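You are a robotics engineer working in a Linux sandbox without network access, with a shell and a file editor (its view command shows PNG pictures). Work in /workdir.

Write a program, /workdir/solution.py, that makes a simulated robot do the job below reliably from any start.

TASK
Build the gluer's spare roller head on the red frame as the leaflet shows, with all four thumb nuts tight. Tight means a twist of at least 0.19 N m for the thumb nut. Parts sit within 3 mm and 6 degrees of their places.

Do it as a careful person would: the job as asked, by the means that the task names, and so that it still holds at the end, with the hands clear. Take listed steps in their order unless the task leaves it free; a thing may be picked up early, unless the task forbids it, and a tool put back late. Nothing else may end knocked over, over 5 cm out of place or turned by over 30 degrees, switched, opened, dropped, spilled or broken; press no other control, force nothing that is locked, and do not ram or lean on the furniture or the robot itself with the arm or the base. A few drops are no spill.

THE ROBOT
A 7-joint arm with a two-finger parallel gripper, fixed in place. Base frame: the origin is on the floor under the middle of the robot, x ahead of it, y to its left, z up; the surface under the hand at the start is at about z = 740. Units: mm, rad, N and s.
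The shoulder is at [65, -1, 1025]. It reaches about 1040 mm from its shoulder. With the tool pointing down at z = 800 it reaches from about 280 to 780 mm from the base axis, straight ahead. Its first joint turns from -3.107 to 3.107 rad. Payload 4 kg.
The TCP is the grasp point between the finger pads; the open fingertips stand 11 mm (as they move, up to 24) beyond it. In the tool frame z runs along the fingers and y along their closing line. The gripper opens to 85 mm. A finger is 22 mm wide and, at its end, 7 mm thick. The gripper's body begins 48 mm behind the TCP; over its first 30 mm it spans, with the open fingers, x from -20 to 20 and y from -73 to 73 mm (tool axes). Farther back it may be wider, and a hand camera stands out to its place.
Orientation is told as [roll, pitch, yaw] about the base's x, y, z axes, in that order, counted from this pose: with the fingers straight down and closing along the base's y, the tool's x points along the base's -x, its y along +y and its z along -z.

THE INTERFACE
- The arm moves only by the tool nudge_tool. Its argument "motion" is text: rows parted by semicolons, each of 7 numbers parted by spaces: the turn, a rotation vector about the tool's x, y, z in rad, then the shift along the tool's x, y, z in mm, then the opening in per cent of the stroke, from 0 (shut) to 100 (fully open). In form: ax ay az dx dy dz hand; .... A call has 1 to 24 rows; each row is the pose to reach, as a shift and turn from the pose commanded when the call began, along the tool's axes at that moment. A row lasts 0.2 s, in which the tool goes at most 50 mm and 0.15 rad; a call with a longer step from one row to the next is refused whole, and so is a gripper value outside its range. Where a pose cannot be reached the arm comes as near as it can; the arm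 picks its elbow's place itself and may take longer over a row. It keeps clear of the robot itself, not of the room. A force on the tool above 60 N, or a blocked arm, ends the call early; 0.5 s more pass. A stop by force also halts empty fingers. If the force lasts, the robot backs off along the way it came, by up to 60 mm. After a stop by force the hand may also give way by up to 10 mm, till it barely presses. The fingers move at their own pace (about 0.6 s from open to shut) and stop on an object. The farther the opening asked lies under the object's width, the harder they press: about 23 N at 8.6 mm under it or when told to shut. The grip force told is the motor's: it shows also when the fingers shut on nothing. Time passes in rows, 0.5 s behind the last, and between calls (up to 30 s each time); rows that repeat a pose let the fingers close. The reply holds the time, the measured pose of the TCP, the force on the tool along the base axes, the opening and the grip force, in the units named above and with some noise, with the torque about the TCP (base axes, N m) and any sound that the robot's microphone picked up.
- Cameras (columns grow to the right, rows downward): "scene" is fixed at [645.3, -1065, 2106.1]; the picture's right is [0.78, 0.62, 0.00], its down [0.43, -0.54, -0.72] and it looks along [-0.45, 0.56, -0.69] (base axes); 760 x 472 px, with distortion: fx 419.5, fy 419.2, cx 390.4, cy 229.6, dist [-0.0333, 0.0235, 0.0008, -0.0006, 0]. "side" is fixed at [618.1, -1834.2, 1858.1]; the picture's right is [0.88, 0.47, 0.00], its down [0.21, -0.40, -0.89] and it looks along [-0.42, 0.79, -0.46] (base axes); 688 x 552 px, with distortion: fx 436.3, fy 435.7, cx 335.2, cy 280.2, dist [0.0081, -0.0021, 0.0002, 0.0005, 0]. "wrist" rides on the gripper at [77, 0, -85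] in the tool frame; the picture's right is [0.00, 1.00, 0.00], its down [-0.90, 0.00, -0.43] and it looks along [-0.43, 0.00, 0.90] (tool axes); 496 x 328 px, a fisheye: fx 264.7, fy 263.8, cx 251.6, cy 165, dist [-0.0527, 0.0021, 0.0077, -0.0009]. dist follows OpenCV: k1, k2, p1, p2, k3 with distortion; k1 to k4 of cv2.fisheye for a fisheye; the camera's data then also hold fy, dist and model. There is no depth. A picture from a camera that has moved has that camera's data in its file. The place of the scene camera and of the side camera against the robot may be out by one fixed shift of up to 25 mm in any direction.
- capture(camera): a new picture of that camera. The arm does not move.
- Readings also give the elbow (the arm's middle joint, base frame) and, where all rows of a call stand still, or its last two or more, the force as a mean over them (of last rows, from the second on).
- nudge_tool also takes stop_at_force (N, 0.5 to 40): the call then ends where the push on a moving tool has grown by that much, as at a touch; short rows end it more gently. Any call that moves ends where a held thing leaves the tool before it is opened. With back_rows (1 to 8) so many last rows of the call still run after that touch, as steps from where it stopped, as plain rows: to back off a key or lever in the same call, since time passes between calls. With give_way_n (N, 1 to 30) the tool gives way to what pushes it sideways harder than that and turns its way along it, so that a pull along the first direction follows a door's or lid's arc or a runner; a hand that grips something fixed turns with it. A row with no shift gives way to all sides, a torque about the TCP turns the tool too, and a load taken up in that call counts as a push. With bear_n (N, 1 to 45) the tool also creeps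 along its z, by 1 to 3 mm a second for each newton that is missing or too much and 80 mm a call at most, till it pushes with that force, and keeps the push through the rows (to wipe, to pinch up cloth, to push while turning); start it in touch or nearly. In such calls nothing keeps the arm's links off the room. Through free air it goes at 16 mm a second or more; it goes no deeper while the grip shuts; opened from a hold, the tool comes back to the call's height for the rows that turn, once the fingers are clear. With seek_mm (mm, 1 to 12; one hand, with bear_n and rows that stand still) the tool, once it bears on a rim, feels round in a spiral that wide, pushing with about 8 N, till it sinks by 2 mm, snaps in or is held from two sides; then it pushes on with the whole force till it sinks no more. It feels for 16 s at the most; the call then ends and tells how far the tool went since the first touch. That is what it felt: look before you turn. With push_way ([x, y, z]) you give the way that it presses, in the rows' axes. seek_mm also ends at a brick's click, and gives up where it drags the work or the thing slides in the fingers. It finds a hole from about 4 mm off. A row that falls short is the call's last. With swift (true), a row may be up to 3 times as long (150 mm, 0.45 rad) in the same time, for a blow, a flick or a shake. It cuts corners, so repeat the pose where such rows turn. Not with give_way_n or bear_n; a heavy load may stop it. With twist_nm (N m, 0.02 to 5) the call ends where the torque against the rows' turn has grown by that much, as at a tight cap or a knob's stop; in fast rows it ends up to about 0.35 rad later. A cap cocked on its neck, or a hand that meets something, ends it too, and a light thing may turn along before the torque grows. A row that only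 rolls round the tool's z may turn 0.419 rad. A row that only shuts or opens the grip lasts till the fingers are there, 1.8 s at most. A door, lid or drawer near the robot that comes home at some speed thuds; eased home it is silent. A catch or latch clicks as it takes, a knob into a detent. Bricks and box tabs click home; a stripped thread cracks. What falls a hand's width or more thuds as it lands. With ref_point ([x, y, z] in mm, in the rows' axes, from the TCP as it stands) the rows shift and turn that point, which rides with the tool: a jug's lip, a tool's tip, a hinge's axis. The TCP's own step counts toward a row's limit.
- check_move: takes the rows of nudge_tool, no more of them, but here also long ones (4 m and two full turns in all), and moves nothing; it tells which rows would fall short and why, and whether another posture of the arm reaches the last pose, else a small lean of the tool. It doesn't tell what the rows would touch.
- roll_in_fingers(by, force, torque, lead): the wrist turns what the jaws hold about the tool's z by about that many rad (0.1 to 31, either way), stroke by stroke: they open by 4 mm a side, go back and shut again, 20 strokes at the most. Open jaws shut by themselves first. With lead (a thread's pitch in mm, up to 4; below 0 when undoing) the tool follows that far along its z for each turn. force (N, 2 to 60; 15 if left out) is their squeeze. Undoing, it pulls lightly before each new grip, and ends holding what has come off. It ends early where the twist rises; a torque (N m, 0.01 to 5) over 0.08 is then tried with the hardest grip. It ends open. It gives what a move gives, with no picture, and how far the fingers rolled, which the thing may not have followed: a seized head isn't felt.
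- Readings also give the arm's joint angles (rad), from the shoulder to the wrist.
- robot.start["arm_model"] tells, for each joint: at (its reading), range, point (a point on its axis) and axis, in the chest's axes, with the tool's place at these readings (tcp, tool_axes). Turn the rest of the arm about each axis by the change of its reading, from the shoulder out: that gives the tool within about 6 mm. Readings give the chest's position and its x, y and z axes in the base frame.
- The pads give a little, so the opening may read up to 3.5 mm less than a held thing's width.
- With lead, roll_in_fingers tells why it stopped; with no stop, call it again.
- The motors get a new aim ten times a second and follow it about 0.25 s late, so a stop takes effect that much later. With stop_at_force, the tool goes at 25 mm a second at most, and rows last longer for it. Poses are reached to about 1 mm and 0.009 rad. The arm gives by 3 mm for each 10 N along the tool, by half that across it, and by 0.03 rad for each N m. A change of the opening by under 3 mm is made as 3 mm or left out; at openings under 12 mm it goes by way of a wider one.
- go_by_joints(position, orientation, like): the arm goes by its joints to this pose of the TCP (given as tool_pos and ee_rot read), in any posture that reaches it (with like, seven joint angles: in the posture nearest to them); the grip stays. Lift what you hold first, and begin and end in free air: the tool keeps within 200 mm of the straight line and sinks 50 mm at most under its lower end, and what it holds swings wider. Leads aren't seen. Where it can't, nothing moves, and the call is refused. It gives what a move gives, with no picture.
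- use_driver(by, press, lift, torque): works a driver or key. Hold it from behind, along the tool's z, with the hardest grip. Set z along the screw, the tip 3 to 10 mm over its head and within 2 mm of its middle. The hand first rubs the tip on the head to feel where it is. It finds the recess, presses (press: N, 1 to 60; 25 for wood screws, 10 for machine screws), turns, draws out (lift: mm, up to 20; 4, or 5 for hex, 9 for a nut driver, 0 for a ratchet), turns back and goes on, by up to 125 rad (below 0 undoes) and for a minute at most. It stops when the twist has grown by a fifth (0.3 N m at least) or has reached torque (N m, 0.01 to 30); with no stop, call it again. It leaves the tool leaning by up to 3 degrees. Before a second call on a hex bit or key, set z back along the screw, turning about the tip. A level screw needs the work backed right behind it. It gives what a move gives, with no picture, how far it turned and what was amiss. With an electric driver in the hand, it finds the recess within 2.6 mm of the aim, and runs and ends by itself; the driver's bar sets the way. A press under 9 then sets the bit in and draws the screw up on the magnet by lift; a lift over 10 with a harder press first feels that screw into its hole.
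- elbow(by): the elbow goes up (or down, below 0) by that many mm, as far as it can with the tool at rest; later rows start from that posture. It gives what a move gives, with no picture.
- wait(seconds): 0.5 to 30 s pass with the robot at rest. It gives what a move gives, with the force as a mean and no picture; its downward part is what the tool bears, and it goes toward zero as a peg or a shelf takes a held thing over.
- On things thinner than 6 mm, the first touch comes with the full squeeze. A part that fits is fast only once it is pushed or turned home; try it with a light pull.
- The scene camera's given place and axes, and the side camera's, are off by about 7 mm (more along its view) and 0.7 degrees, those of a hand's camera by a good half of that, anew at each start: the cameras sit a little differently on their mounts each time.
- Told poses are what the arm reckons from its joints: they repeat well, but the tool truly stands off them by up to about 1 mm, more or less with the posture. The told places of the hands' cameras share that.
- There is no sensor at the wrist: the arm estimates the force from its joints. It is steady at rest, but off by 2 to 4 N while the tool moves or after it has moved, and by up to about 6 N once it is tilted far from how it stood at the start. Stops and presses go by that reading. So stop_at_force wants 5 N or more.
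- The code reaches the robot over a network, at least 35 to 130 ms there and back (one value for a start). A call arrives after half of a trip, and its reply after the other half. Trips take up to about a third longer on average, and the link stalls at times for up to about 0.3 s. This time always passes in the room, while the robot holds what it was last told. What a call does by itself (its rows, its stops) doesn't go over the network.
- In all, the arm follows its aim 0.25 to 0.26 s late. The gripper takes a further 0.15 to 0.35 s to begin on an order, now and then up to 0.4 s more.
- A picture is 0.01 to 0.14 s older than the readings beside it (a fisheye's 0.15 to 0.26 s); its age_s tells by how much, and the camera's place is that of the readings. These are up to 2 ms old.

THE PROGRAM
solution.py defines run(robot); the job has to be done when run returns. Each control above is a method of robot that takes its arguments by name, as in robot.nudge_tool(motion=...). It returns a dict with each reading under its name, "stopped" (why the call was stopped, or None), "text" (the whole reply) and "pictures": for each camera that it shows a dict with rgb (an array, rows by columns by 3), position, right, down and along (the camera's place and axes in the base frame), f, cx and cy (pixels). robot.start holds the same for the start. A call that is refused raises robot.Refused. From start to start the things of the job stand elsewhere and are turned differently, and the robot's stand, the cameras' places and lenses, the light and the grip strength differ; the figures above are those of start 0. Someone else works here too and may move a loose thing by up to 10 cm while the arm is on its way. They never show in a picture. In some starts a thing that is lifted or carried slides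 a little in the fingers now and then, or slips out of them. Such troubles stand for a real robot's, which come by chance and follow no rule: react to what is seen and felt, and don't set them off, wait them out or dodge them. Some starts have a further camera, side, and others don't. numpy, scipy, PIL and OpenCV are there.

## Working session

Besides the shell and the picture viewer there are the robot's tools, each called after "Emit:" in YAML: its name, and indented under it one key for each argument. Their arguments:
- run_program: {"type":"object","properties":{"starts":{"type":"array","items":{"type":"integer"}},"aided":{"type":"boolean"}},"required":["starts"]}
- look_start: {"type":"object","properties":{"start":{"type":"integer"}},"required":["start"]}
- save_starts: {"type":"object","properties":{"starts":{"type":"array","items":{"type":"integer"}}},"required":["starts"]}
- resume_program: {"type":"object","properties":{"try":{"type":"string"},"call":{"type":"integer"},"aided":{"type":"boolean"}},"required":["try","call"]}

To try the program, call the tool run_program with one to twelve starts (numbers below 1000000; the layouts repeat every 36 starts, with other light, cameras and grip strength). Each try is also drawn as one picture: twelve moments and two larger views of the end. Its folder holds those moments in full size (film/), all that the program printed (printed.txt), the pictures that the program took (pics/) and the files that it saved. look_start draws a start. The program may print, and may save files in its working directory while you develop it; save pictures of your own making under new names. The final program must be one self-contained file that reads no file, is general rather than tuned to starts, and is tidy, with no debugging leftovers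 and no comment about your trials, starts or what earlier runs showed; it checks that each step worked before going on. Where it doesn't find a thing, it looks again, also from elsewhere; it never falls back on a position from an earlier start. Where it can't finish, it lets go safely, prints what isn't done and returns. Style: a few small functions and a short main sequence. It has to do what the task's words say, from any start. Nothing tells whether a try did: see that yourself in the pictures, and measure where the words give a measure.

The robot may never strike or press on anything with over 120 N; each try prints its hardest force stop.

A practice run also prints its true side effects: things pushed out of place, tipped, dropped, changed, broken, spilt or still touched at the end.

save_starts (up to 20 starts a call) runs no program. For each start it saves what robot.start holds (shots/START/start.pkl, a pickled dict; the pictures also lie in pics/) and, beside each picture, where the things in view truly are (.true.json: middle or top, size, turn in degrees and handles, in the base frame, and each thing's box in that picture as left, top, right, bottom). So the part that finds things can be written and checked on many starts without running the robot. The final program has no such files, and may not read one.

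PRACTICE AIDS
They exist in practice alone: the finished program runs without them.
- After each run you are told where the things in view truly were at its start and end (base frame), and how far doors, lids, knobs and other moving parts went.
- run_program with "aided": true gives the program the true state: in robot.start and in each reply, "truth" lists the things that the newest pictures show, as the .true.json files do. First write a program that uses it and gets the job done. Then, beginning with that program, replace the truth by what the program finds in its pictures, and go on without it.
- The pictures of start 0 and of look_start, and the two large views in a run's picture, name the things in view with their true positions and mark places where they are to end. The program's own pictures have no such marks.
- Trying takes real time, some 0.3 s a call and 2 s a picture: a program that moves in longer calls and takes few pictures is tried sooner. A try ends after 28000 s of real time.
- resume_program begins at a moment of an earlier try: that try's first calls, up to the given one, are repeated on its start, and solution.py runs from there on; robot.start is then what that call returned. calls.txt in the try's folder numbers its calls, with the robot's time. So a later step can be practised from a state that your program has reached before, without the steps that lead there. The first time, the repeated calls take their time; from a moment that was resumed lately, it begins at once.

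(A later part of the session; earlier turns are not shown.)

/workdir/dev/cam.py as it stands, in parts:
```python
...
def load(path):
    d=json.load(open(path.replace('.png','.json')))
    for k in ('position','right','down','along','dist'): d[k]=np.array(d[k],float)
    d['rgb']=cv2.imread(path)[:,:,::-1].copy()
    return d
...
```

View /workdir/pics/a.png

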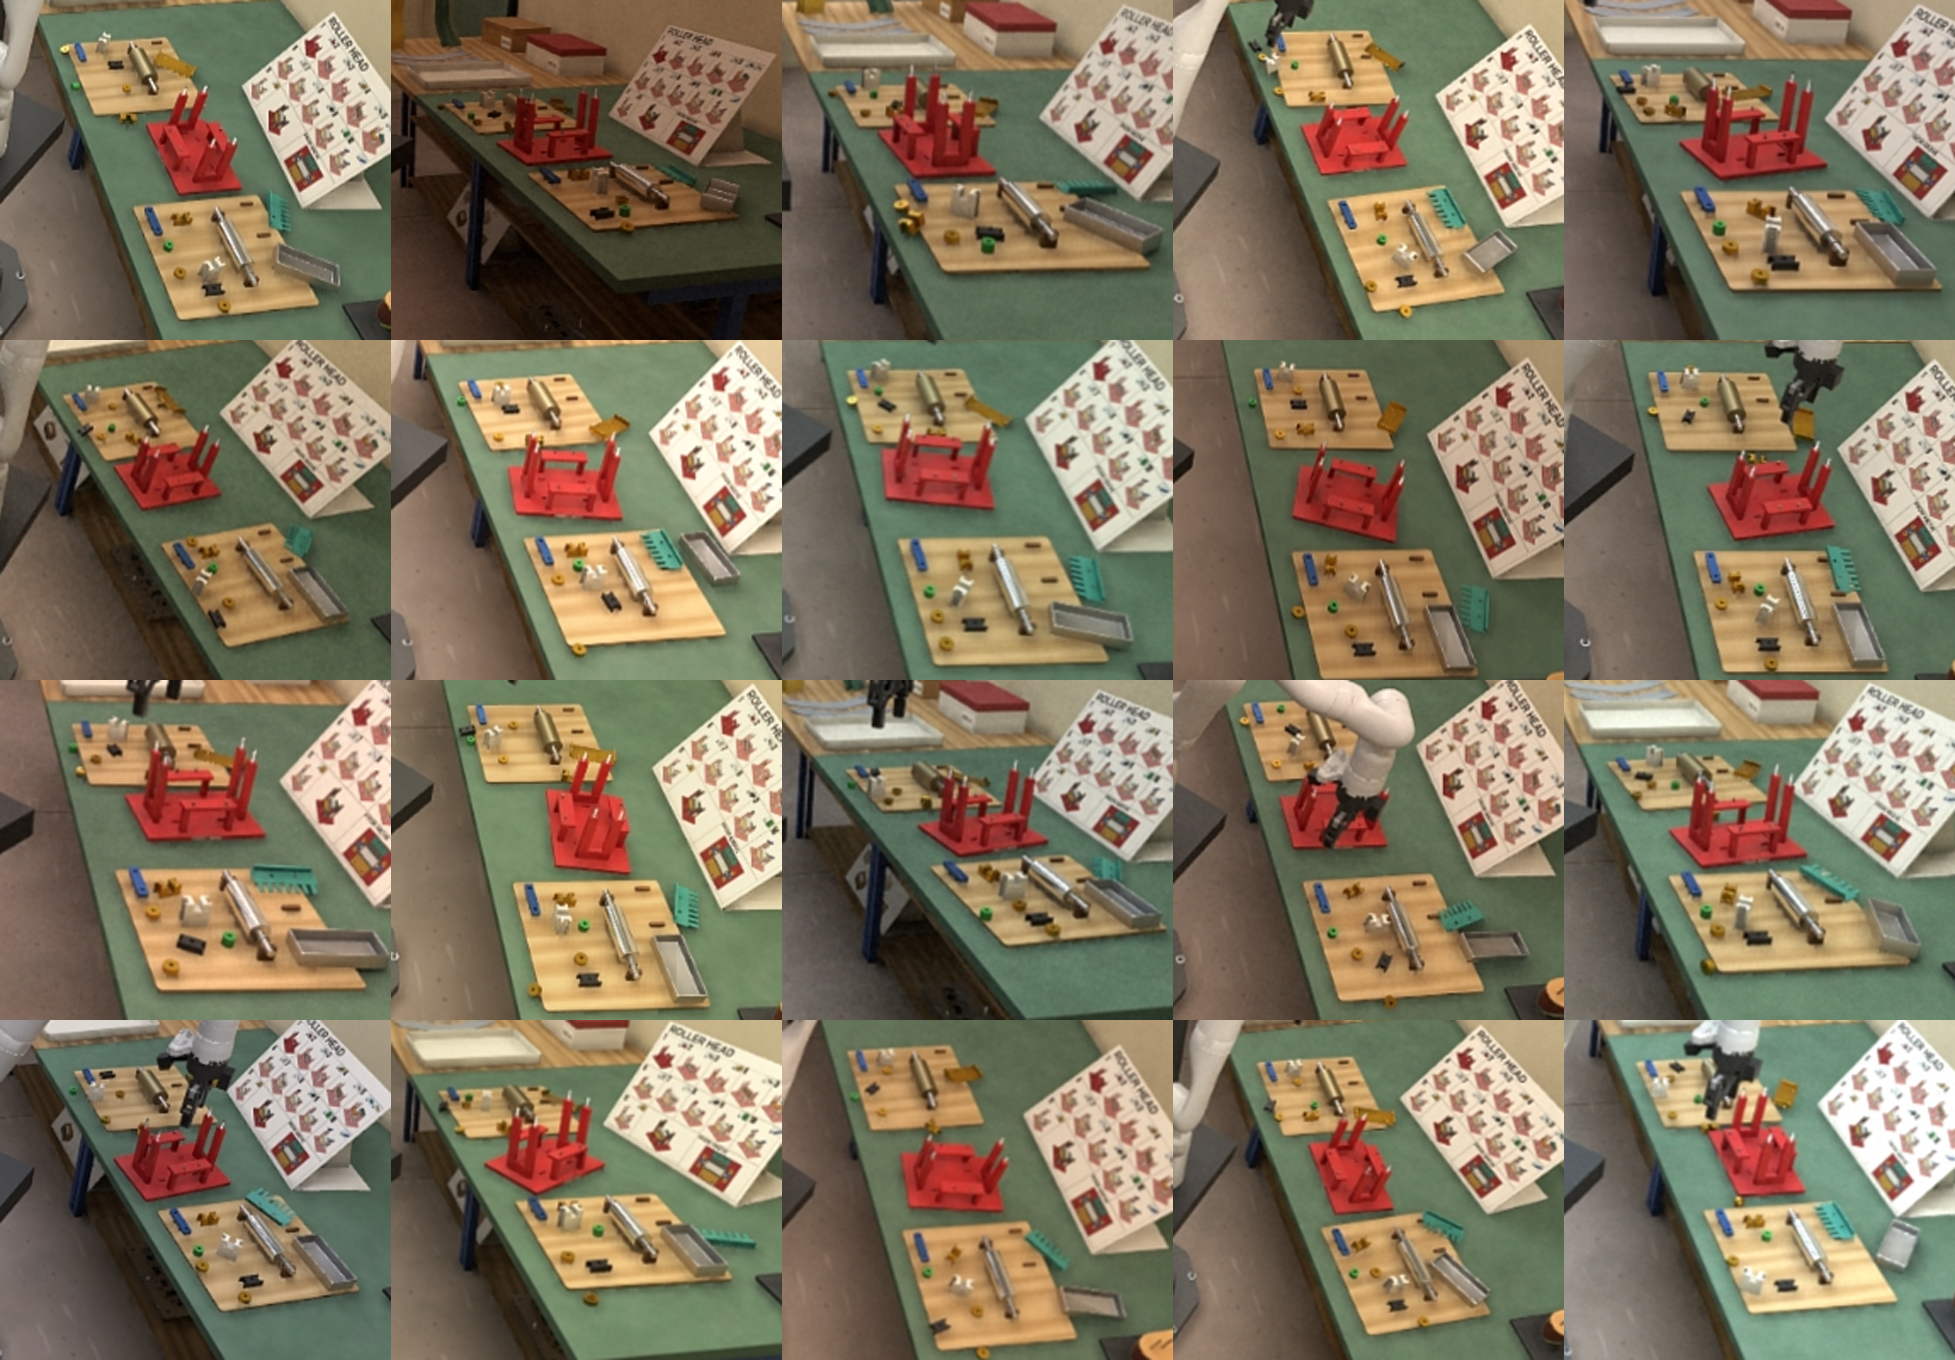

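```bash
cd /workdir; python3 - <<'E'
import pickle,numpy as np
for s in range(20):
    st=pickle.load(open(f'shots/{s}/start.pkl','rb'))
    m=st['arm_model'];p=st['pictures']['wrist']
    P=np.array(m['point'])
    print(s,st['chest position'],P[0],np.linalg.norm(P[3]-P[1]).round(1),np.linalg.norm(P[5]-P[3]).round(1),np.linalg.norm(m['tcp']-P[5]).round(1),p['f'],p['cx'],p['cy'],p['dist'],st['joint angles'][6], st['pictures']['scene']['rgb'].shape,st['pictures']['scene']['f'])
E
cat > dev/base.py <<'E'
import numpy as np, cv2, pickle
from scipy.spatial.transform import Rotation as Rot
R0=np.diag([-1.,1.,-1.]); CAM=np.array([77.,0,-85]); ALONG=np.array([-.4314,0,.9022]); SH=np.array([60.,0,1025])
def rv(w): return Rot.from_rotvec(w).as_matrix()
def Rz(a): return rv([0,0,a])
def rot(rpy): return Rot.from_euler('xyz',rpy).as_matrix()@R0
def down(yaw,tilt=0.): return Rz(yaw)@rv([0,-tilt,0])@R0
def wrap(a): return (a+np.pi)%(2*np.pi)-np.pi
def split(p,R):
    z=R[:,2]; ax=np.cross([0,0,-1.],z); s=np.linalg.norm(ax); lean=ax/(s+1e-12)*np.arctan2(s,-z[2])
    U=rv(-lean)@R@R0; w=p-309.5*z-SH; az=np.arctan2(w[1],w[0])
    return lean, az, wrap(np.arctan2(U[1,0],U[0,0])-az+np.pi)
def reach(p,R): return np.linalg.norm(p-309.5*R[:,2]-SH)
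class Arm:
    def __init__(s,robot):
        s.r=robot; s.last=robot.start; s.sync(); s.hand=100.; s.pics=[]
    def sync(s):
        s.p=np.array(s.last['tool_pos'],float); s.R=rot(s.last['ee_rot'])
    def follow(s,poses,**kw):
        for i in range(0,len(poses),24):
            ch=poses[i:i+24]
            rows=[np.r_[Rot.from_matrix(s.R.T@R).as_rotvec(),s.R.T@(p-s.p),s.hand] for p,R in ch]
            s.last=s.r.nudge_tool(motion='; '.join(' '.join('%.4f'%v for v in r) for r in rows),**kw)
            s.p,s.R=ch[-1]
            if s.last['stopped'] or np.linalg.norm(s.p-s.last['tool_pos'])>4:
                print('STOP',s.p.round(1),s.last['text']); s.sync(); return s.last
        return s.last
    def move(s,p=None,R=None,hand=None,step=40,turn=0.125,hold=0,**kw):
        p=s.p if p is None else np.array(p,float); R=s.R if R is None else R
        if hand is not None: s.hand=hand
        l0,a0,y0=split(s.p,s.R); l1,a1,y1=split(p,R)
        n=max(1,int(np.ceil(max(np.linalg.norm(p-s.p)/step,(abs(y1+a1-y0-a0)+np.linalg.norm(l1-l0))/turn))))
        poses=[]
        for i in range(1,n+1):
            t=i/n
            poses.append((s.p+t*(p-s.p),rv(l0+t*(l1-l0))@Rz((1-t)*(y0+a0)+t*(y1+a1)-np.pi)@R0))
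        return s.follow(poses+[poses[-1]]*hold,**kw)
    def snap(s,tag=None):
        s.last=s.r.capture(camera='wrist'); p=dict(s.last['pictures']['wrist']); p['tag']=tag
        p['tool_pos']=s.last['tool_pos'];p['ee_rot']=s.last['ee_rot'];p['truth']=s.last.get('truth');p['width']=s.last['gripper_width'];p['joints']=s.last['joint angles']
        s.pics.append(p); return p
E
cat dev/base.py > solution.py; cat >> solution.py <<'E'
def run(robot):
    a=Arm(robot)
    T=robot.start['truth']
    if isinstance(T,dict): T=T['things']
    def find(n,k=0): return [t for t in T if t['name']==n][k]
    def look(P,dist,yaw,tilt,tag,zmin):
        R=down(yaw,tilt); p=P-R@ALONG*dist-R@CAM
        if abs(split(p,R)[2])>2.85 or reach(p,R)>725 or p[2]<zmin or np.hypot(p[0]-60,p[1])<230: print('skip',tag,round(yaw,2),round(tilt,2),p.round()); return
        a.move(p,R,hold=1); a.snap(tag)
    F=find('roller frame'); C=np.array(F['centre']); fy=np.radians(F['yaw'])
    a.move([a.p[0],a.p[1],1100])
    for k in range(8): look(C,270,fy+k*np.pi/4-np.pi/2+0.01,0,'frame',935)
    for k in range(7,-1,-1): look(C,250,fy+k*np.pi/4-np.pi/2+0.01,-0.44,'frame',935)
    a.move([a.p[0],a.p[1],1050])
    for n,k in (('short bearing block',0),('keeper block',0),('tall bearing block',0),('green buffer',0),('bridge bar',0),('ribbed glue roller',0),('brass feed plate',0),('glue trough',0),('stripper comb',0),('chrome roller',0)):
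        ts=[t for t in T if t['name']==n]; t=max(ts,key=lambda t:t['centre'][1]); P=np.array(t['centre']); y=np.radians(t['yaw'])
        a.move([a.p[0],a.p[1],1000]); a.move([min(P[0],600),P[1],1000],down(np.pi))
        for j in range(4):
            look(P,195 if n!='short bearing block' else 200,y+j*np.pi/2+.15,0.0,n,815)
    a.move([a.p[0],a.p[1],1050])
    pickle.dump(a.pics,open('views.pkl','wb'))
E
```

```text
0 [-0.1, -0.0, 1024.9] [  60.     0.  -128.4] 420.8 314.4 309.5 264.7 251.6 165.0 [-0.0527  0.0021  0.0077 -0.0009] 1.637 (472, 760, 3) 419.5
1 [-0.1, 0.1, 1024.7] [  60.     0.  -128.4] 420.8 314.4 309.5 264.7 251.6 165.0 [-0.0527  0.0021  0.0077 -0.0009] 1.738 (472, 760, 3) 400.7
2 [0.0, -0.0, 1024.9] [  60.     0.  -128.4] 420.8 314.4 309.5 264.7 251.6 165.0 [-0.0527  0.0021  0.0077 -0.0009] 2.452 (472, 760, 3) 435.4
3 [-0.1, 0.1, 1024.8] [  60.     0.  -128.4] 420.7 314.5 309.5 264.7 251.6 165.0 [-0.0527  0.0021  0.0077 -0.0009] 1.798 (472, 760, 3) 413.7
4 [-0.1, -0.0, 1024.9] [  60.     0.  -128.4] 420.8 314.5 309.5 264.7 251.6 165.0 [-0.0527  0.0021  0.0077 -0.0009] 2.482 (472, 760, 3) 457.4
5 [-0.0, 0.1, 1024.9] [  60.     0.  -128.4] 420.8 314.5 309.5 264.7 251.6 165.0 [-0.0527  0.0021  0.0077 -0.0009] 1.178 (472, 760, 3) 414.3
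6 [-0.1, -0.1, 1024.7] [  60.     0.  -128.4] 420.8 314.4 309.5 264.7 251.6 165.0 [-0.0527  0.0021  0.0077 -0.0009] 1.906 (472, 760, 3) 536.2
7 [-0.1, -0.1, 1024.9] [  60.     0.  -128.4] 420.8 314.4 309.6 264.7 251.6 165.0 [-0.0527  0.0021  0.0077 -0.0009] 2.335 (472, 760, 3) 438.3
8 [0.1, 0.2, 1024.8] [  60.     0.  -128.4] 420.7 314.5 309.5 264.7 251.6 165.0 [-0.0527  0.0021  0.0077 -0.0009] 1.525 (472, 760, 3) 430.6
9 [0.0, -0.1, 1024.9] [  60.     0.  -128.4] 420.8 314.4 309.5 264.7 251.6 165.0 [-0.0527  0.0021  0.0077 -0.0009] 2.477 (472, 760, 3) 539.3
10 [0.0, -0.0, 1024.7] [  60.     0.  -128.4] 420.8 314.4 309.5 264.7 251.6 165.0 [-0.0527  0.0021  0.0077 -0.0009] 2.417 (472, 760, 3) 454.1
11 [0.1, -0.0, 1024.9] [  60.     0.  -128.4] 420.7 314.4 309.5 264.7 251.6 165.0 [-0.0527  0.0021  0.0077 -0.0009] 2.061 (472, 760, 3) 436.1
12 [0.0, 0.1, 1024.7] [  60.     0.  -128.4] 420.8 314.4 309.5 264.7 251.6 165.0 [-0.0527  0.0021  0.0077 -0.0009] 2.628 (472, 760, 3) 427.3
13 [0.0, -0.1, 1024.9] [  60.     0.  -128.4] 420.8 314.5 309.5 264.7 251.6 165.0 [-0.0527  0.0021  0.0077 -0.0009] 2.567 (472, 760, 3) 427.4
14 [0.1, 0.1, 1024.7] [  60.     0.  -128.4] 420.8 314.4 309.5 264.7 251.6 165.0 [-0.0527  0.0021  0.0077 -0.0009] 2.306 (472, 760, 3) 434.6
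15 [-0.2, 0.1, 1024.8] [  60.     0.  -128.4] 420.8 314.5 309.5 264.7 251.6 165.0 [-0.0527  0.0021  0.0077 -0.0009] 2.484 (472, 760, 3) 423.3
16 [0.0, -0.1, 1024.8] [  60.     0.  -128.4] 420.7 314.4 309.5 264.7 251.6 165.0 [-0.0527  0.0021  0.0077 -0.0009] 1.972 (472, 760, 3) 425.8
17 [-0.1, -0.1, 1024.7] [  60.     0.  -128.4] 420.7 314.5 309.5 264.7 251.6 165.0 [-0.0527  0.0021  0.0077 -0.0009] 1.164 (472, 760, 3) 426.7
18 [-0.2, -0.1, 1024.6] [  60.     0.  -128.4] 420.8 314.4 309.5 264.7 251.6 165.0 [-0.0527  0.0021  0.0077 -0.0009] 1.836 (472, 760, 3) 410.1
19 [0.1, -0.0, 1024.8] [  60.     0.  -128.4] 420.8 314.5 309.5 264.7 251.6 165.0 [-0.0527  0.0021  0.0077 -0.0009] 2.414 (472, 760, 3) 505.3
```

Emit:
run_program:
  starts: [2]
  aided: true

```text
start 2: the program crashed; ended at 12 s after 4 calls; force stops 0; side effects: none; picture: runs/004_start2/film.png
truly, at the start (base frame, mm): roller frame middle [463.0, -18.0, 823.0], turned 94.0 degrees; glue trough middle [644.0, -359.0, 762.0], turned -60.0 degrees; short bearing block middle [438.0, 185.0, 760.0], turned -90.0 degrees; tall bearing block middle [428.0, 398.0, 773.0], turned -78.0 degrees; keeper block middle [454.0, 241.0, 759.0], turned 152.0 degrees; green buffer middle [419.0, 319.0, 758.0], turned 58.0 degrees; bridge bar middle [370.0, 365.0, 763.0], turned 0.0 degrees; short bearing block middle [332.0, -330.0, 757.0], turned -51.0 degrees; tall bearing block middle [430.0, -292.0, 773.0], turned 48.0 degrees; keeper block middle [444.0, -369.0, 759.0], turned 77.0 degrees; green buffer middle [426.0, -409.0, 758.0], turned -92.0 degrees; bridge bar middle [370.0, -225.0, 763.0], turned 0.0 degrees; ribbed glue roller middle [522.0, 275.0, 775.0], turned -90.0 degrees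; chrome roller middle [522.0, -315.0, 775.0], turned -90.0 degrees; brass feed plate middle [649.0, 222.0, 756.0], turned -130.0 degrees; stripper comb middle [685.0, -193.0, 753.0], turned -170.0 degrees
truly, at the end (base frame, mm): roller frame middle [463.0, -18.0, 823.0], turned 94.0 degrees; glue trough middle [644.0, -359.0, 762.0], turned -60.0 degrees; short bearing block middle [438.0, 185.0, 760.0], turned -90.0 degrees; tall bearing block middle [428.0, 398.0, 773.0], turned -78.0 degrees; keeper block middle [454.0, 241.0, 759.0], turned 152.0 degrees; green buffer middle [419.0, 319.0, 758.0], turned 58.0 degrees; bridge bar middle [370.0, 365.0, 763.0], turned 0.0 degrees; short bearing block middle [332.0, -330.0, 757.0], turned -51.0 degrees; tall bearing block middle [430.0, -292.0, 773.0], turned 48.0 degrees; keeper block middle [444.0, -369.0, 759.0], turned 77.0 degrees; green buffer middle [426.0, -409.0, 758.0], turned -92.0 degrees; bridge bar middle [370.0, -225.0, 763.0], turned 0.0 degrees; ribbed glue roller middle [522.0, 275.0, 775.0], turned -90.0 degrees; chrome roller middle [522.0, -315.0, 775.0], turned -90.0 degrees; brass feed plate middle [649.0, 222.0, 756.0], turned -130.0 degrees; stripper comb middle [685.0, -193.0, 753.0], turned -170.0 degrees
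skip frame 0.08 0 [424. -21. 982.]
Traceback (most recent call last):
  File "solution.py", line 53, in run
    for k in range(8): look(C,270,fy+k*np.pi/4-np.pi/2+0.01,0,'frame',935)
                       ~~~~^^^^^^^^^^^^^^^^^^^^^^^^^^^^^^^^^^^^^^^^^^^^^^^
  File "solution.py", line 50, in look
    a.move(p,R,hold=1); a.snap(tag)
                        ~~~~~~^^^^^
  File "solution.py", line 40, in snap
    p['tool_pos']=s.last['tool_pos'];p['ee_rot']=s.last['ee_rot'];p['truth']=s.last.get('truth');p['width']=s.last['gripper_width'];p['joints']=s.last['joint angles']
                  ~~~~~~^^^^^^^^^^^^
KeyError: 'tool_pos'
```

```bash
ls /workdir/runs/*
```

```text
/workdir/runs/002_start1:
pics

/workdir/runs/003_start0:
calls.txt
film
film.png
pics
printed.txt
solution.py

/workdir/runs/004_start2:
calls.txt
film
film.png
pics
printed.txt
solution.py
```

```bash
cd /workdir; for f in solution.py dev/base.py; do sed -i "s/s.last=s.r.capture(camera='wrist'); p=dict(s.last\['pictures'\]\['wrist'\])/c=s.r.capture(camera='wrist'); p=dict(c['pictures']['wrist'])/; s/p\['truth'\]=s.last.get('truth')/p['truth']=c.get('truth')/" $f; done
```

```text
(no output)
```

Emit:
run_program:
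  starts: [2]
  aided: true

```text
start 2: the program ran to its end; ended at 283 s after 142 calls; force stops 0; side effects: none; picture: runs/005_start2/film.png
truly, at the start (base frame, mm): roller frame middle [463.0, -18.0, 823.0], turned 94.0 degrees; glue trough middle [644.0, -359.0, 762.0], turned -60.0 degrees; short bearing block middle [438.0, 185.0, 760.0], turned -90.0 degrees; tall bearing block middle [428.0, 398.0, 773.0], turned -78.0 degrees; keeper block middle [454.0, 241.0, 759.0], turned 152.0 degrees; green buffer middle [419.0, 319.0, 758.0], turned 58.0 degrees; bridge bar middle [370.0, 365.0, 763.0], turned 0.0 degrees; short bearing block middle [332.0, -330.0, 757.0], turned -51.0 degrees; tall bearing block middle [430.0, -292.0, 773.0], turned 48.0 degrees; keeper block middle [444.0, -369.0, 759.0], turned 77.0 degrees; green buffer middle [426.0, -409.0, 758.0], turned -92.0 degrees; bridge bar middle [370.0, -225.0, 763.0], turned 0.0 degrees; ribbed glue roller middle [522.0, 275.0, 775.0], turned -90.0 degrees; chrome roller middle [522.0, -315.0, 775.0], turned -90.0 degrees; brass feed plate middle [649.0, 222.0, 756.0], turned -130.0 degrees; stripper comb middle [685.0, -193.0, 753.0], turned -170.0 degrees
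truly, at the end (base frame, mm): roller frame middle [463.0, -18.0, 823.0], turned 94.0 degrees; glue trough middle [644.0, -359.0, 762.0], turned -60.0 degrees; short bearing block middle [438.0, 185.0, 760.0], turned -90.0 degrees; tall bearing block middle [428.0, 398.0, 773.0], turned -78.0 degrees; keeper block middle [454.0, 241.0, 759.0], turned 152.0 degrees; green buffer middle [419.0, 319.0, 758.0], turned 58.0 degrees; bridge bar middle [370.0, 365.0, 763.0], turned 0.0 degrees; short bearing block middle [332.0, -330.0, 757.0], turned -51.0 degrees; tall bearing block middle [430.0, -292.0, 773.0], turned 48.0 degrees; keeper block middle [444.0, -369.0, 759.0], turned 77.0 degrees; green buffer middle [426.0, -409.0, 758.0], turned -92.0 degrees; bridge bar middle [370.0, -225.0, 763.0], turned 0.0 degrees; ribbed glue roller middle [522.0, 275.0, 775.0], turned -90.0 degrees; chrome roller middle [522.0, -315.0, 775.0], turned -90.0 degrees; brass feed plate middle [649.0, 222.0, 756.0], turned -130.0 degrees; stripper comb middle [685.0, -193.0, 753.0], turned -170.0 degrees
skip frame 0.08 0 [424. -21. 982.]
skip frame 0.08 -0.44 [495. -15. 963.]
STOP [ 649.6 -354.6 1000. ] time: 237.0
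tool_pos: [649.7, -353.9, 978.7]
ee_rot: [0.007, -0.002, -2.466]
wrist_force: [0.0, -0.5, -0.9]
ft_torque: [0.04, -0.13, -0.06]
gripper_width: 85.1
gripper_force: 0.0
joint angles: [-0.543, 1.189, -0.124, 0.04, 0.126, 1.906, 1.213]
elbow: [391.2, -205.9, 1182.0]
out of reach, approached as far as the arm can: row 4 (row 4: joint 4 at its end (1 is at the shoulder); short by 22.0 mm and 0.0 rad)
joints allow a turn about the tool's z of: [4.189, -1.745]
chest position: [0.0, -0.0, 1024.9]
chest axes: [[1.0, 0.0, 0.0], [0.0, 1.0, 0.0], [0.0, 0.0, 1.0]]
```

```bash
ls /workdir/runs/005*
```

```text
calls.txt
film
film.png
pics
printed.txt
solution.py
views.pkl
```

```bash
cd /workdir; python3 - <<'E'
import pickle,cv2,numpy as np
V=pickle.load(open('runs/005_start2/views.pkl','rb'))
print([(i,v['tag']) for i,v in enumerate(V)])
print(V[0]['truth'])
ims=[v['rgb'][:,:,::-1] for v in V]
def sheet(ims,n):
    ims=ims+[ims[0]*0]*(-len(ims)%n)
    return np.vstack([np.hstack(ims[i:i+n]) for i in range(0,len(ims),n)])
cv2.imwrite('pics/a.png',sheet(ims[:14],4))
c=[cv2.resize(i[65:265,130:370],None,fx=1.3,fy=1.3,interpolation=cv2.INTER_CUBIC) for i in ims[14:]]
cv2.imwrite('pics/b.png',sheet(c,6))
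E
```

```text
[(0, 'frame'), (1, 'frame'), (2, 'frame'), (3, 'frame'), (4, 'frame'), (5, 'frame'), (6, 'frame'), (7, 'frame'), (8, 'frame'), (9, 'frame'), (10, 'frame'), (11, 'frame'), (12, 'frame'), (13, 'frame'), (14, 'short bearing block'), (15, 'short bearing block'), (16, 'short bearing block'), (17, 'short bearing block'), (18, 'keeper block'), (19, 'keeper block'), (20, 'keeper block'), (21, 'keeper block'), (22, 'tall bearing block'), (23, 'tall bearing block'), (24, 'tall bearing block'), (25, 'tall bearing block'), (26, 'green buffer'), (27, 'green buffer'), (28, 'green buffer'), (29, 'green buffer'), (30, 'bridge bar'), (31, 'bridge bar'), (32, 'bridge bar'), (33, 'bridge bar'), (34, 'ribbed glue roller'), (35, 'ribbed glue roller'), (36, 'ribbed glue roller'), (37, 'ribbed glue roller'), (38, 'brass feed plate'), (39, 'brass feed plate'), (40, 'brass feed plate'), (41, 'brass feed plate'), (42, 'glue trough'), (43, 'glue trough'), (44, 'glue trough'), (45, 'glue trough'), (46, 'stripper comb'), (47, 'stripper comb'), (48, 'stripper comb'), (49, 'stripper comb'), (50, 'chrome roller'), (51, 'chrome roller'), (52, 'chrome roller'), (53, 'chrome roller')]
[{'name': 'roller frame', 'centre': [463.0, -18.0, 823.0], 'size': [230.0, 160.0, 166.0], 'yaw': 94.0, 'tilt': 0, 'foot_top_z': [740.0, 906.0]}, {'name': 'glue trough', 'centre': [644.0, -359.0, 762.0], 'size': [132.0, 58.0, 27.0], 'yaw': -60.0, 'tilt': 0, 'foot_top_z': [749.0, 776.0]}, {'name': 'short bearing block', 'centre': [438.0, 185.0, 760.0], 'size': [21.0, 41.0, 22.0], 'yaw': -90.0, 'tilt': 0, 'foot_top_z': [749.0, 771.0]}, {'name': 'tall bearing block', 'centre': [428.0, 398.0, 773.0], 'size': [21.0, 41.0, 48.0], 'yaw': -78.0, 'tilt': 0, 'foot_top_z': [749.0, 796.0]}, {'name': 'keeper block', 'centre':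 [454.0, 241.0, 759.0], 'size': [21.0, 41.0, 20.0], 'yaw': 152.0, 'tilt': 0, 'foot_top_z': [749.0, 769.0]}, {'name': 'green buffer', 'centre': [419.0, 319.0, 758.0], 'size': [20.0, 20.0, 18.0], 'yaw': 58.0, 'tilt': 0, 'foot_top_z': [749.0, 766.0]}, {'name': 'bridge bar', 'centre': [370.0, 365.0, 763.0], 'size': [18.0, 74.0, 10.0], 'yaw': 0.0, 'tilt': 0, 'foot_top_z': [758.0, 768.0]}, {'name': 'short bearing block', 'centre': [332.0, -330.0, 757.0], 'size': [21.0, 41.0, 22.0], 'yaw': -51.0, 'tilt': 17, 'foot_top_z': [740.0, 774.0]}, {'name': 'tall bearing block', 'centre': [430.0, -292.0, 773.0], 'size': [21.0, 41.0, 48.0], 'yaw': 48.0, 'tilt': 0, 'foot_top_z': [749.0, 796.0]}, {'name': 'keeper block', 'centre': [444.0, -369.0, 759.0], 'size': [21.0, 41.0, 20.0], 'yaw': 77.0, 'tilt': 0, 'foot_top_z': [749.0, 769.0]}, {'name': 'green buffer', 'centre': [426.0, -409.0, 758.0], 'size': [20.0, 20.0, 18.0], 'yaw': -92.0, 'tilt': 0, 'foot_top_z': [749.0, 766.0]}, {'name': 'bridge bar', 'centre': [370.0, -225.0, 763.0], 'size': [18.0, 74.0, 10.0], 'yaw': 0.0, 'tilt': 0, 'foot_top_z': [758.0, 768.0]}, {'name': 'ribbed glue roller', 'centre': [522.0, 275.0, 775.0], 'size': [200.0, 47.0, 47.0], 'yaw': -90.0, 'tilt': 11, 'foot_top_z': [747.0, 803.0]}, {'name': 'chrome roller', 'centre': [522.0, -315.0, 775.0], 'size': [200.0, 36.0, 36.0], 'yaw': -90.0, 'tilt': 11, 'foot_top_z': [754.0, 796.0]}, {'name': 'brass feed plate', 'centre': [649.0, 222.0, 756.0], 'size': [110.0, 50.0, 15.0], 'yaw': -130.0, 'tilt': 0, 'foot_top_z': [749.0, 764.0]}, {'name': 'stripper comb', 'centre': [685.0, -193.0, 753.0], 'size': [110.0, 50.0, 15.0], 'yaw': -170.0, 'tilt': 6, 'foot_top_z': [740.0, 767.0]}]
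```

View /workdir/pics/a.png

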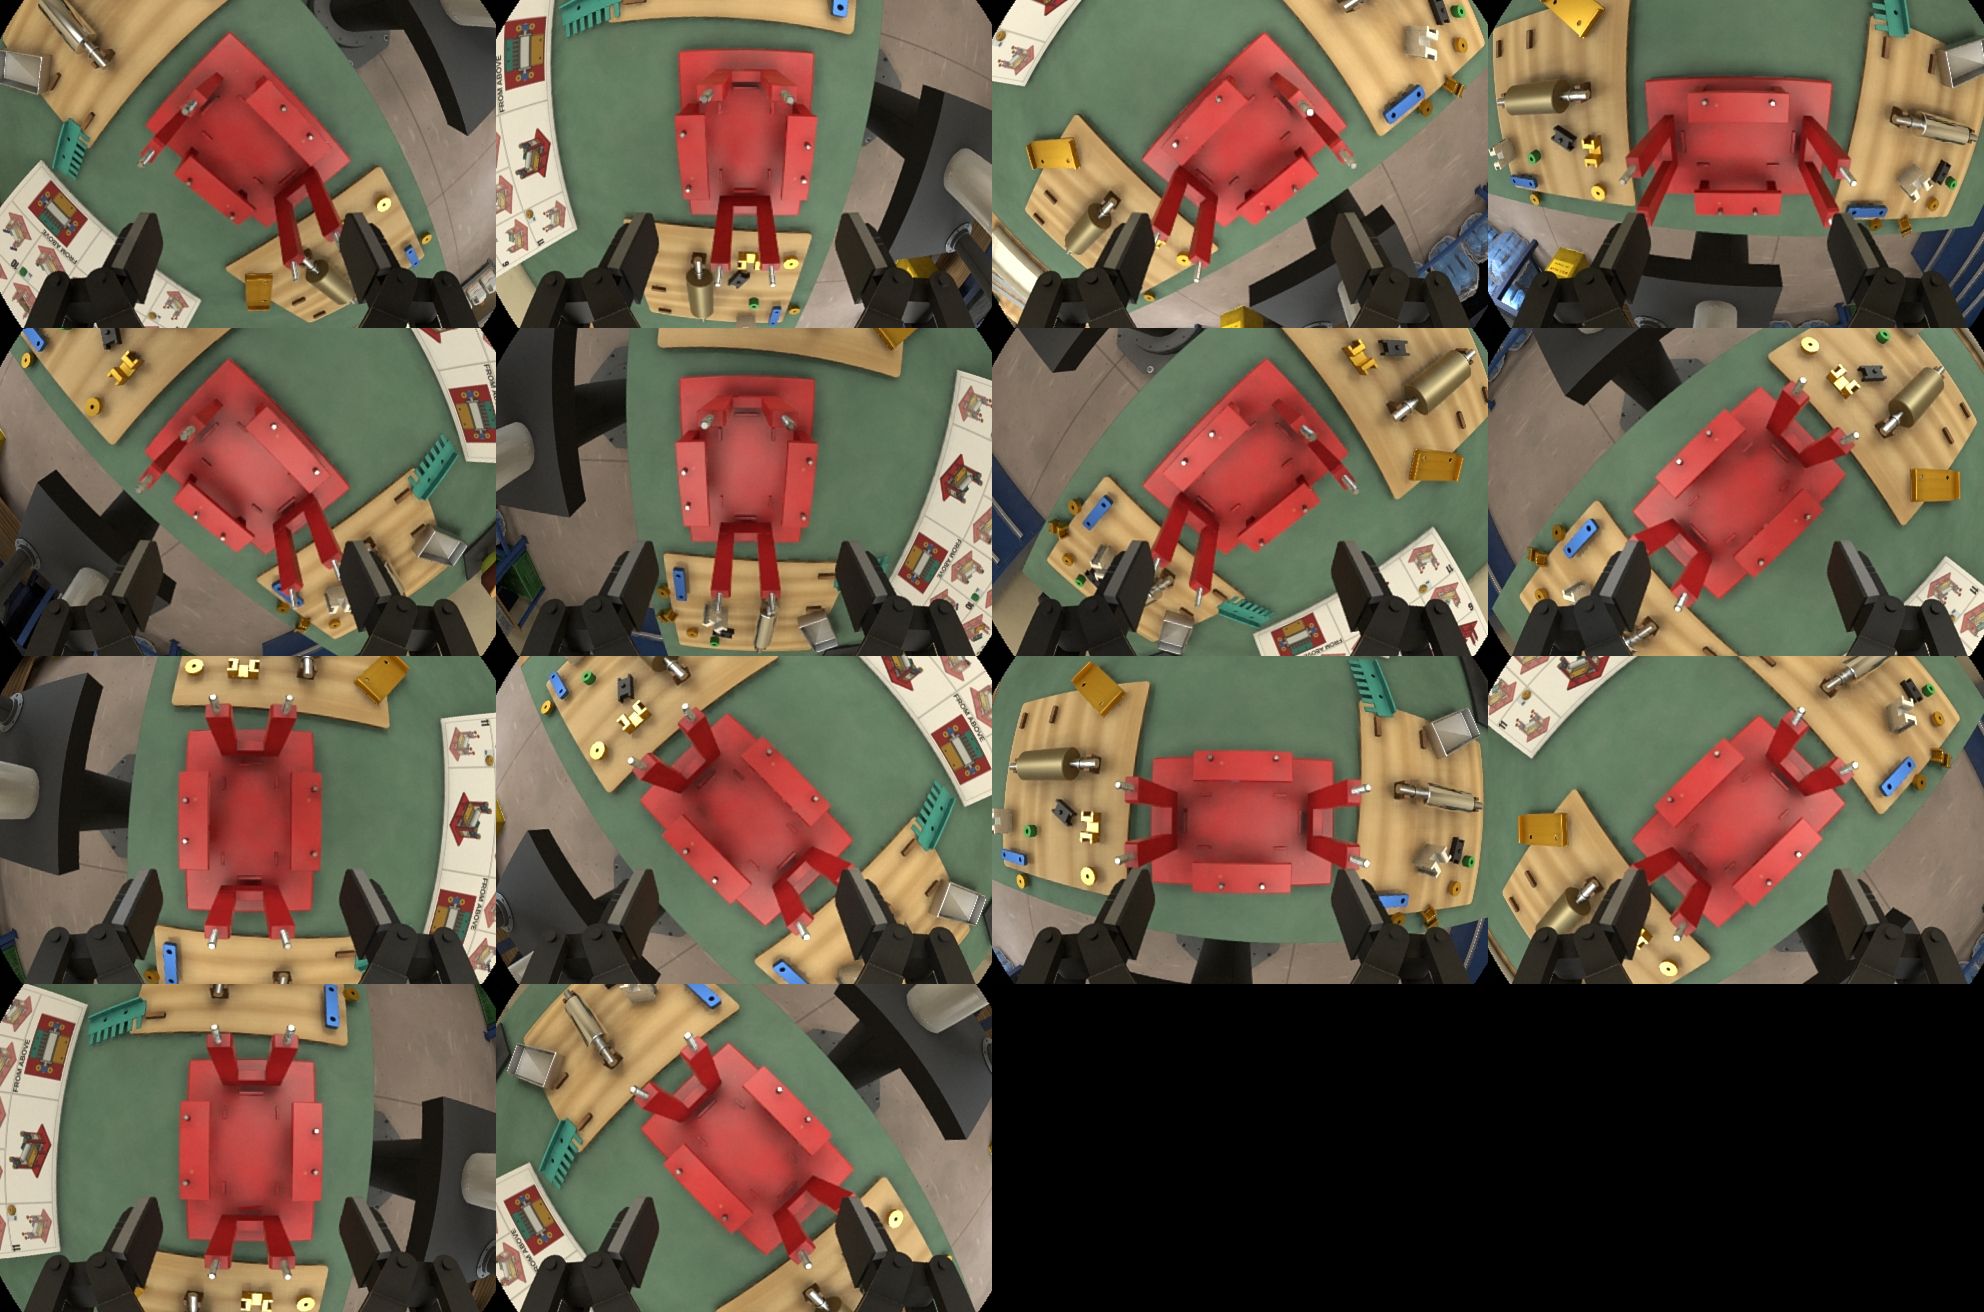

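View /workdir/pics/b.png

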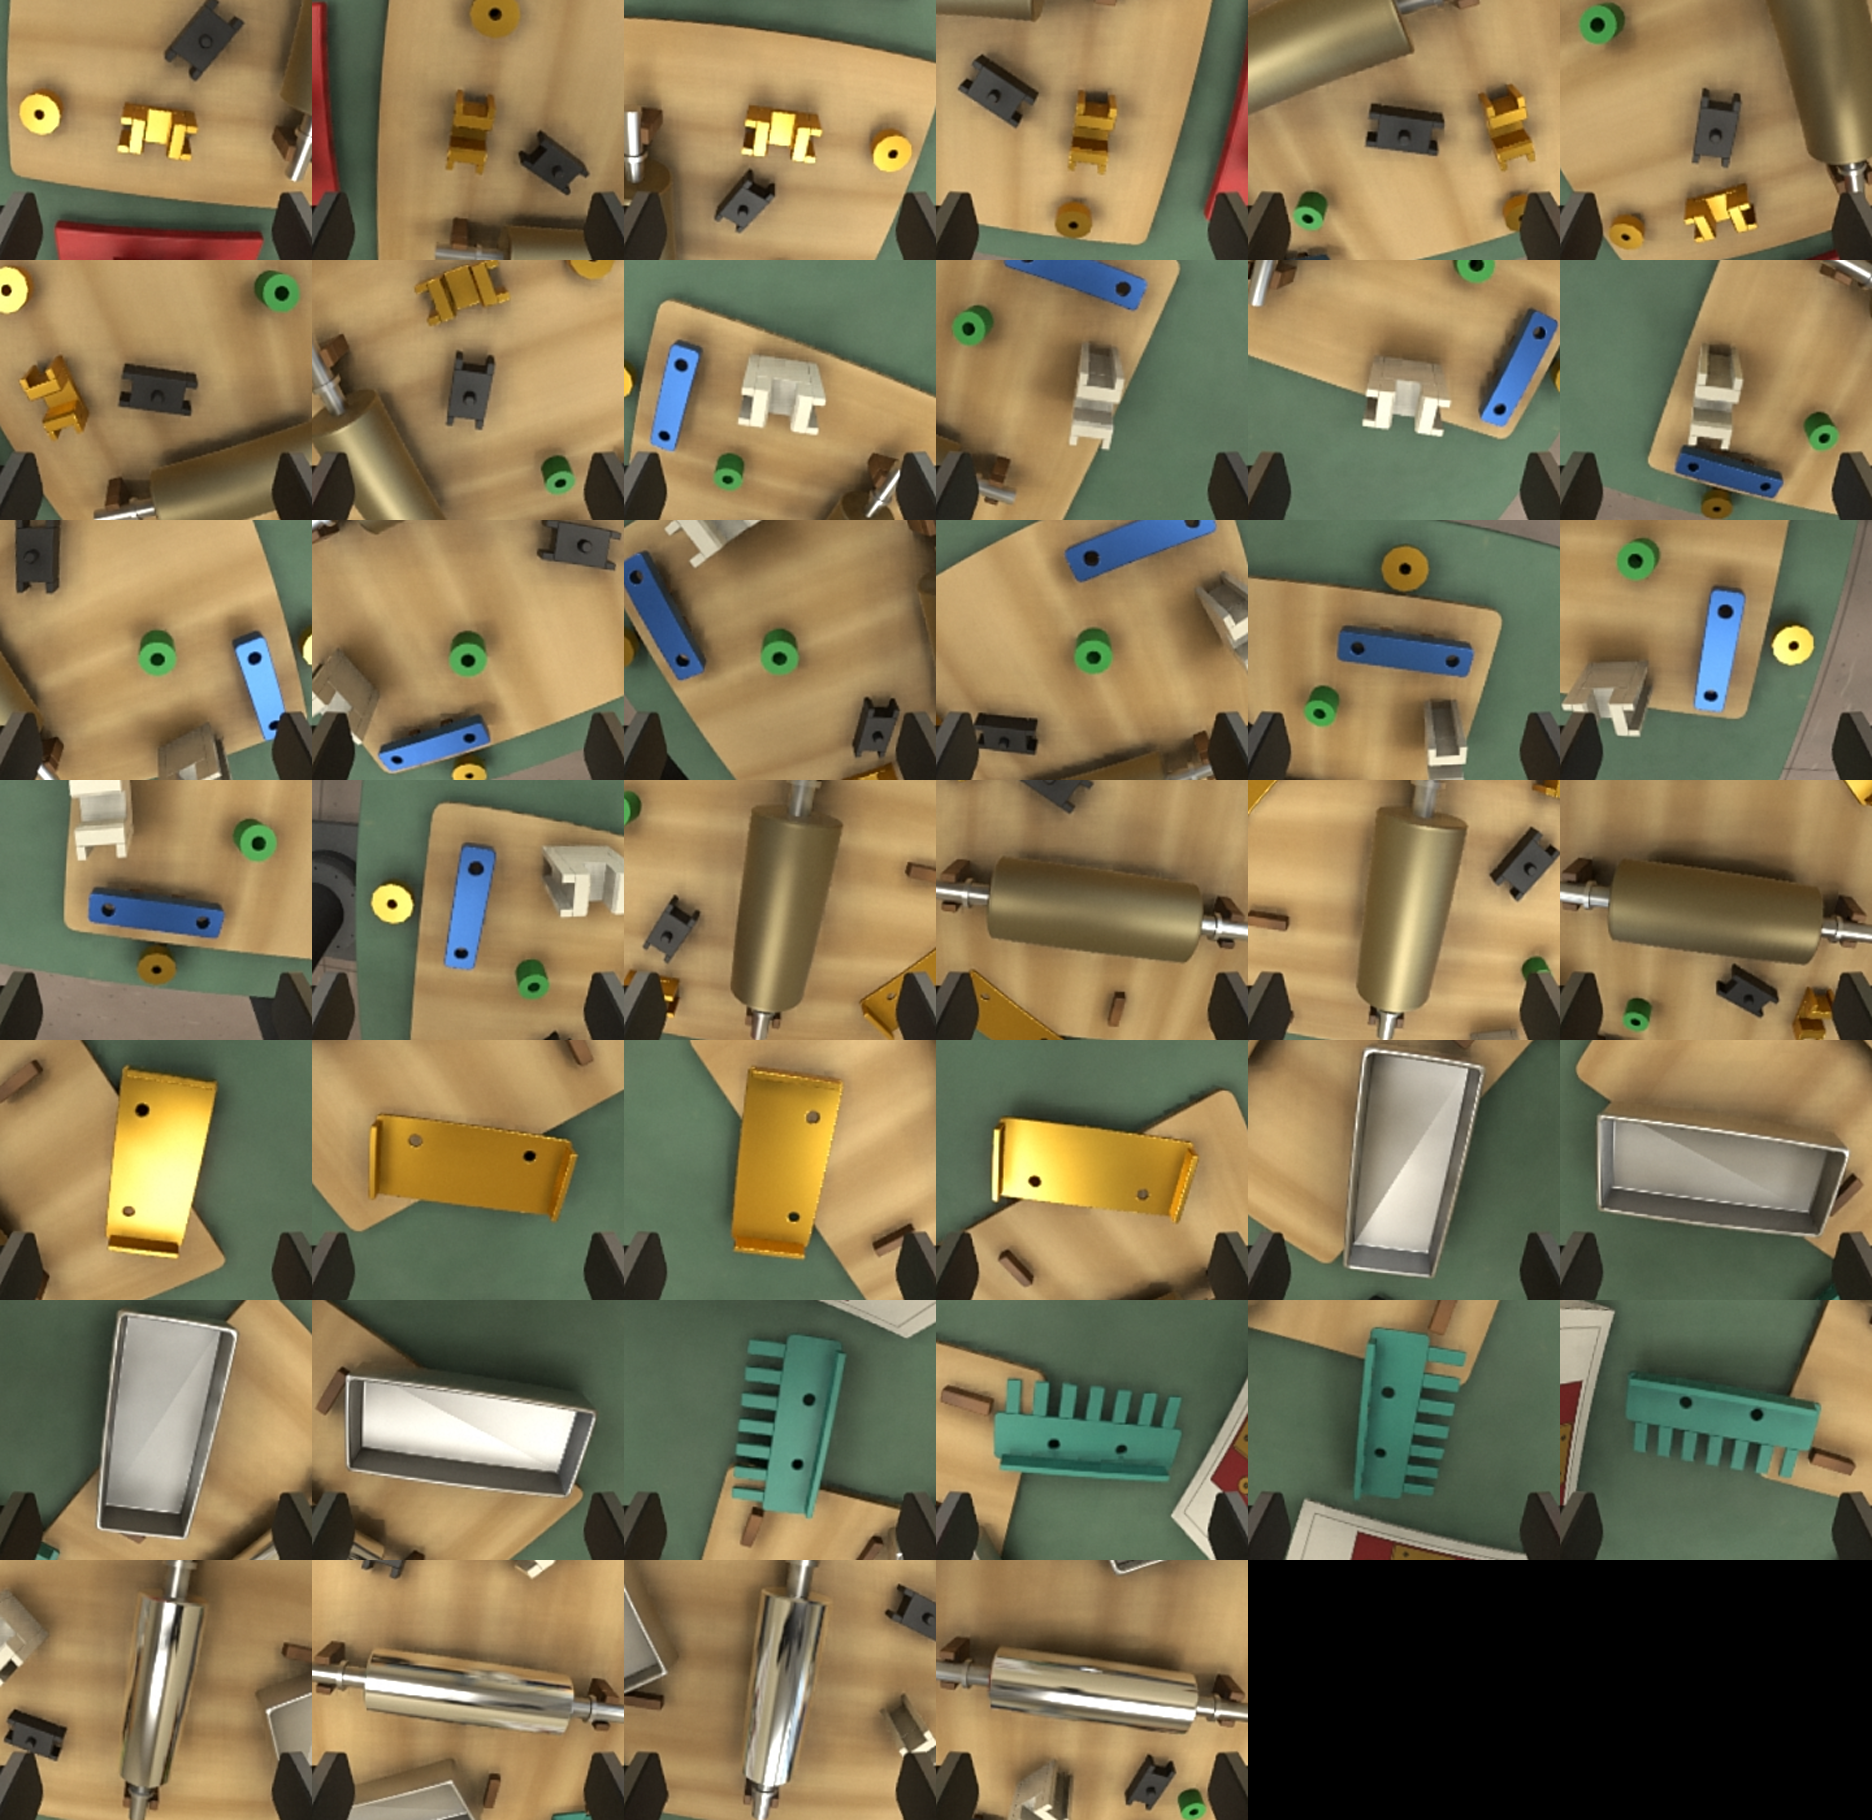

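```bash
cd /workdir; python3 - <<'E'
import pickle,cv2,numpy as np
V=pickle.load(open('runs/005_start2/views.pkl','rb'))
def z(i,x0,y0,w=200,h=280,s=4): 
    im=V[i]['rgb'][y0:y0+h,x0:x0+w,::-1].astype(np.float32)
    return cv2.resize((255*(im/255)**0.75).astype(np.uint8),None,fx=s,fy=s,interpolation=cv2.INTER_CUBIC)
cv2.imwrite('pics/a.png',np.hstack([z(12,140,25,240),z(6,140,20,240)]))
cv2.imwrite('pics/b.png',np.vstack([z(10,110,70,290,190,5),z(3,110,60,290,190,5)]))
E
```

```text
(no output)
```

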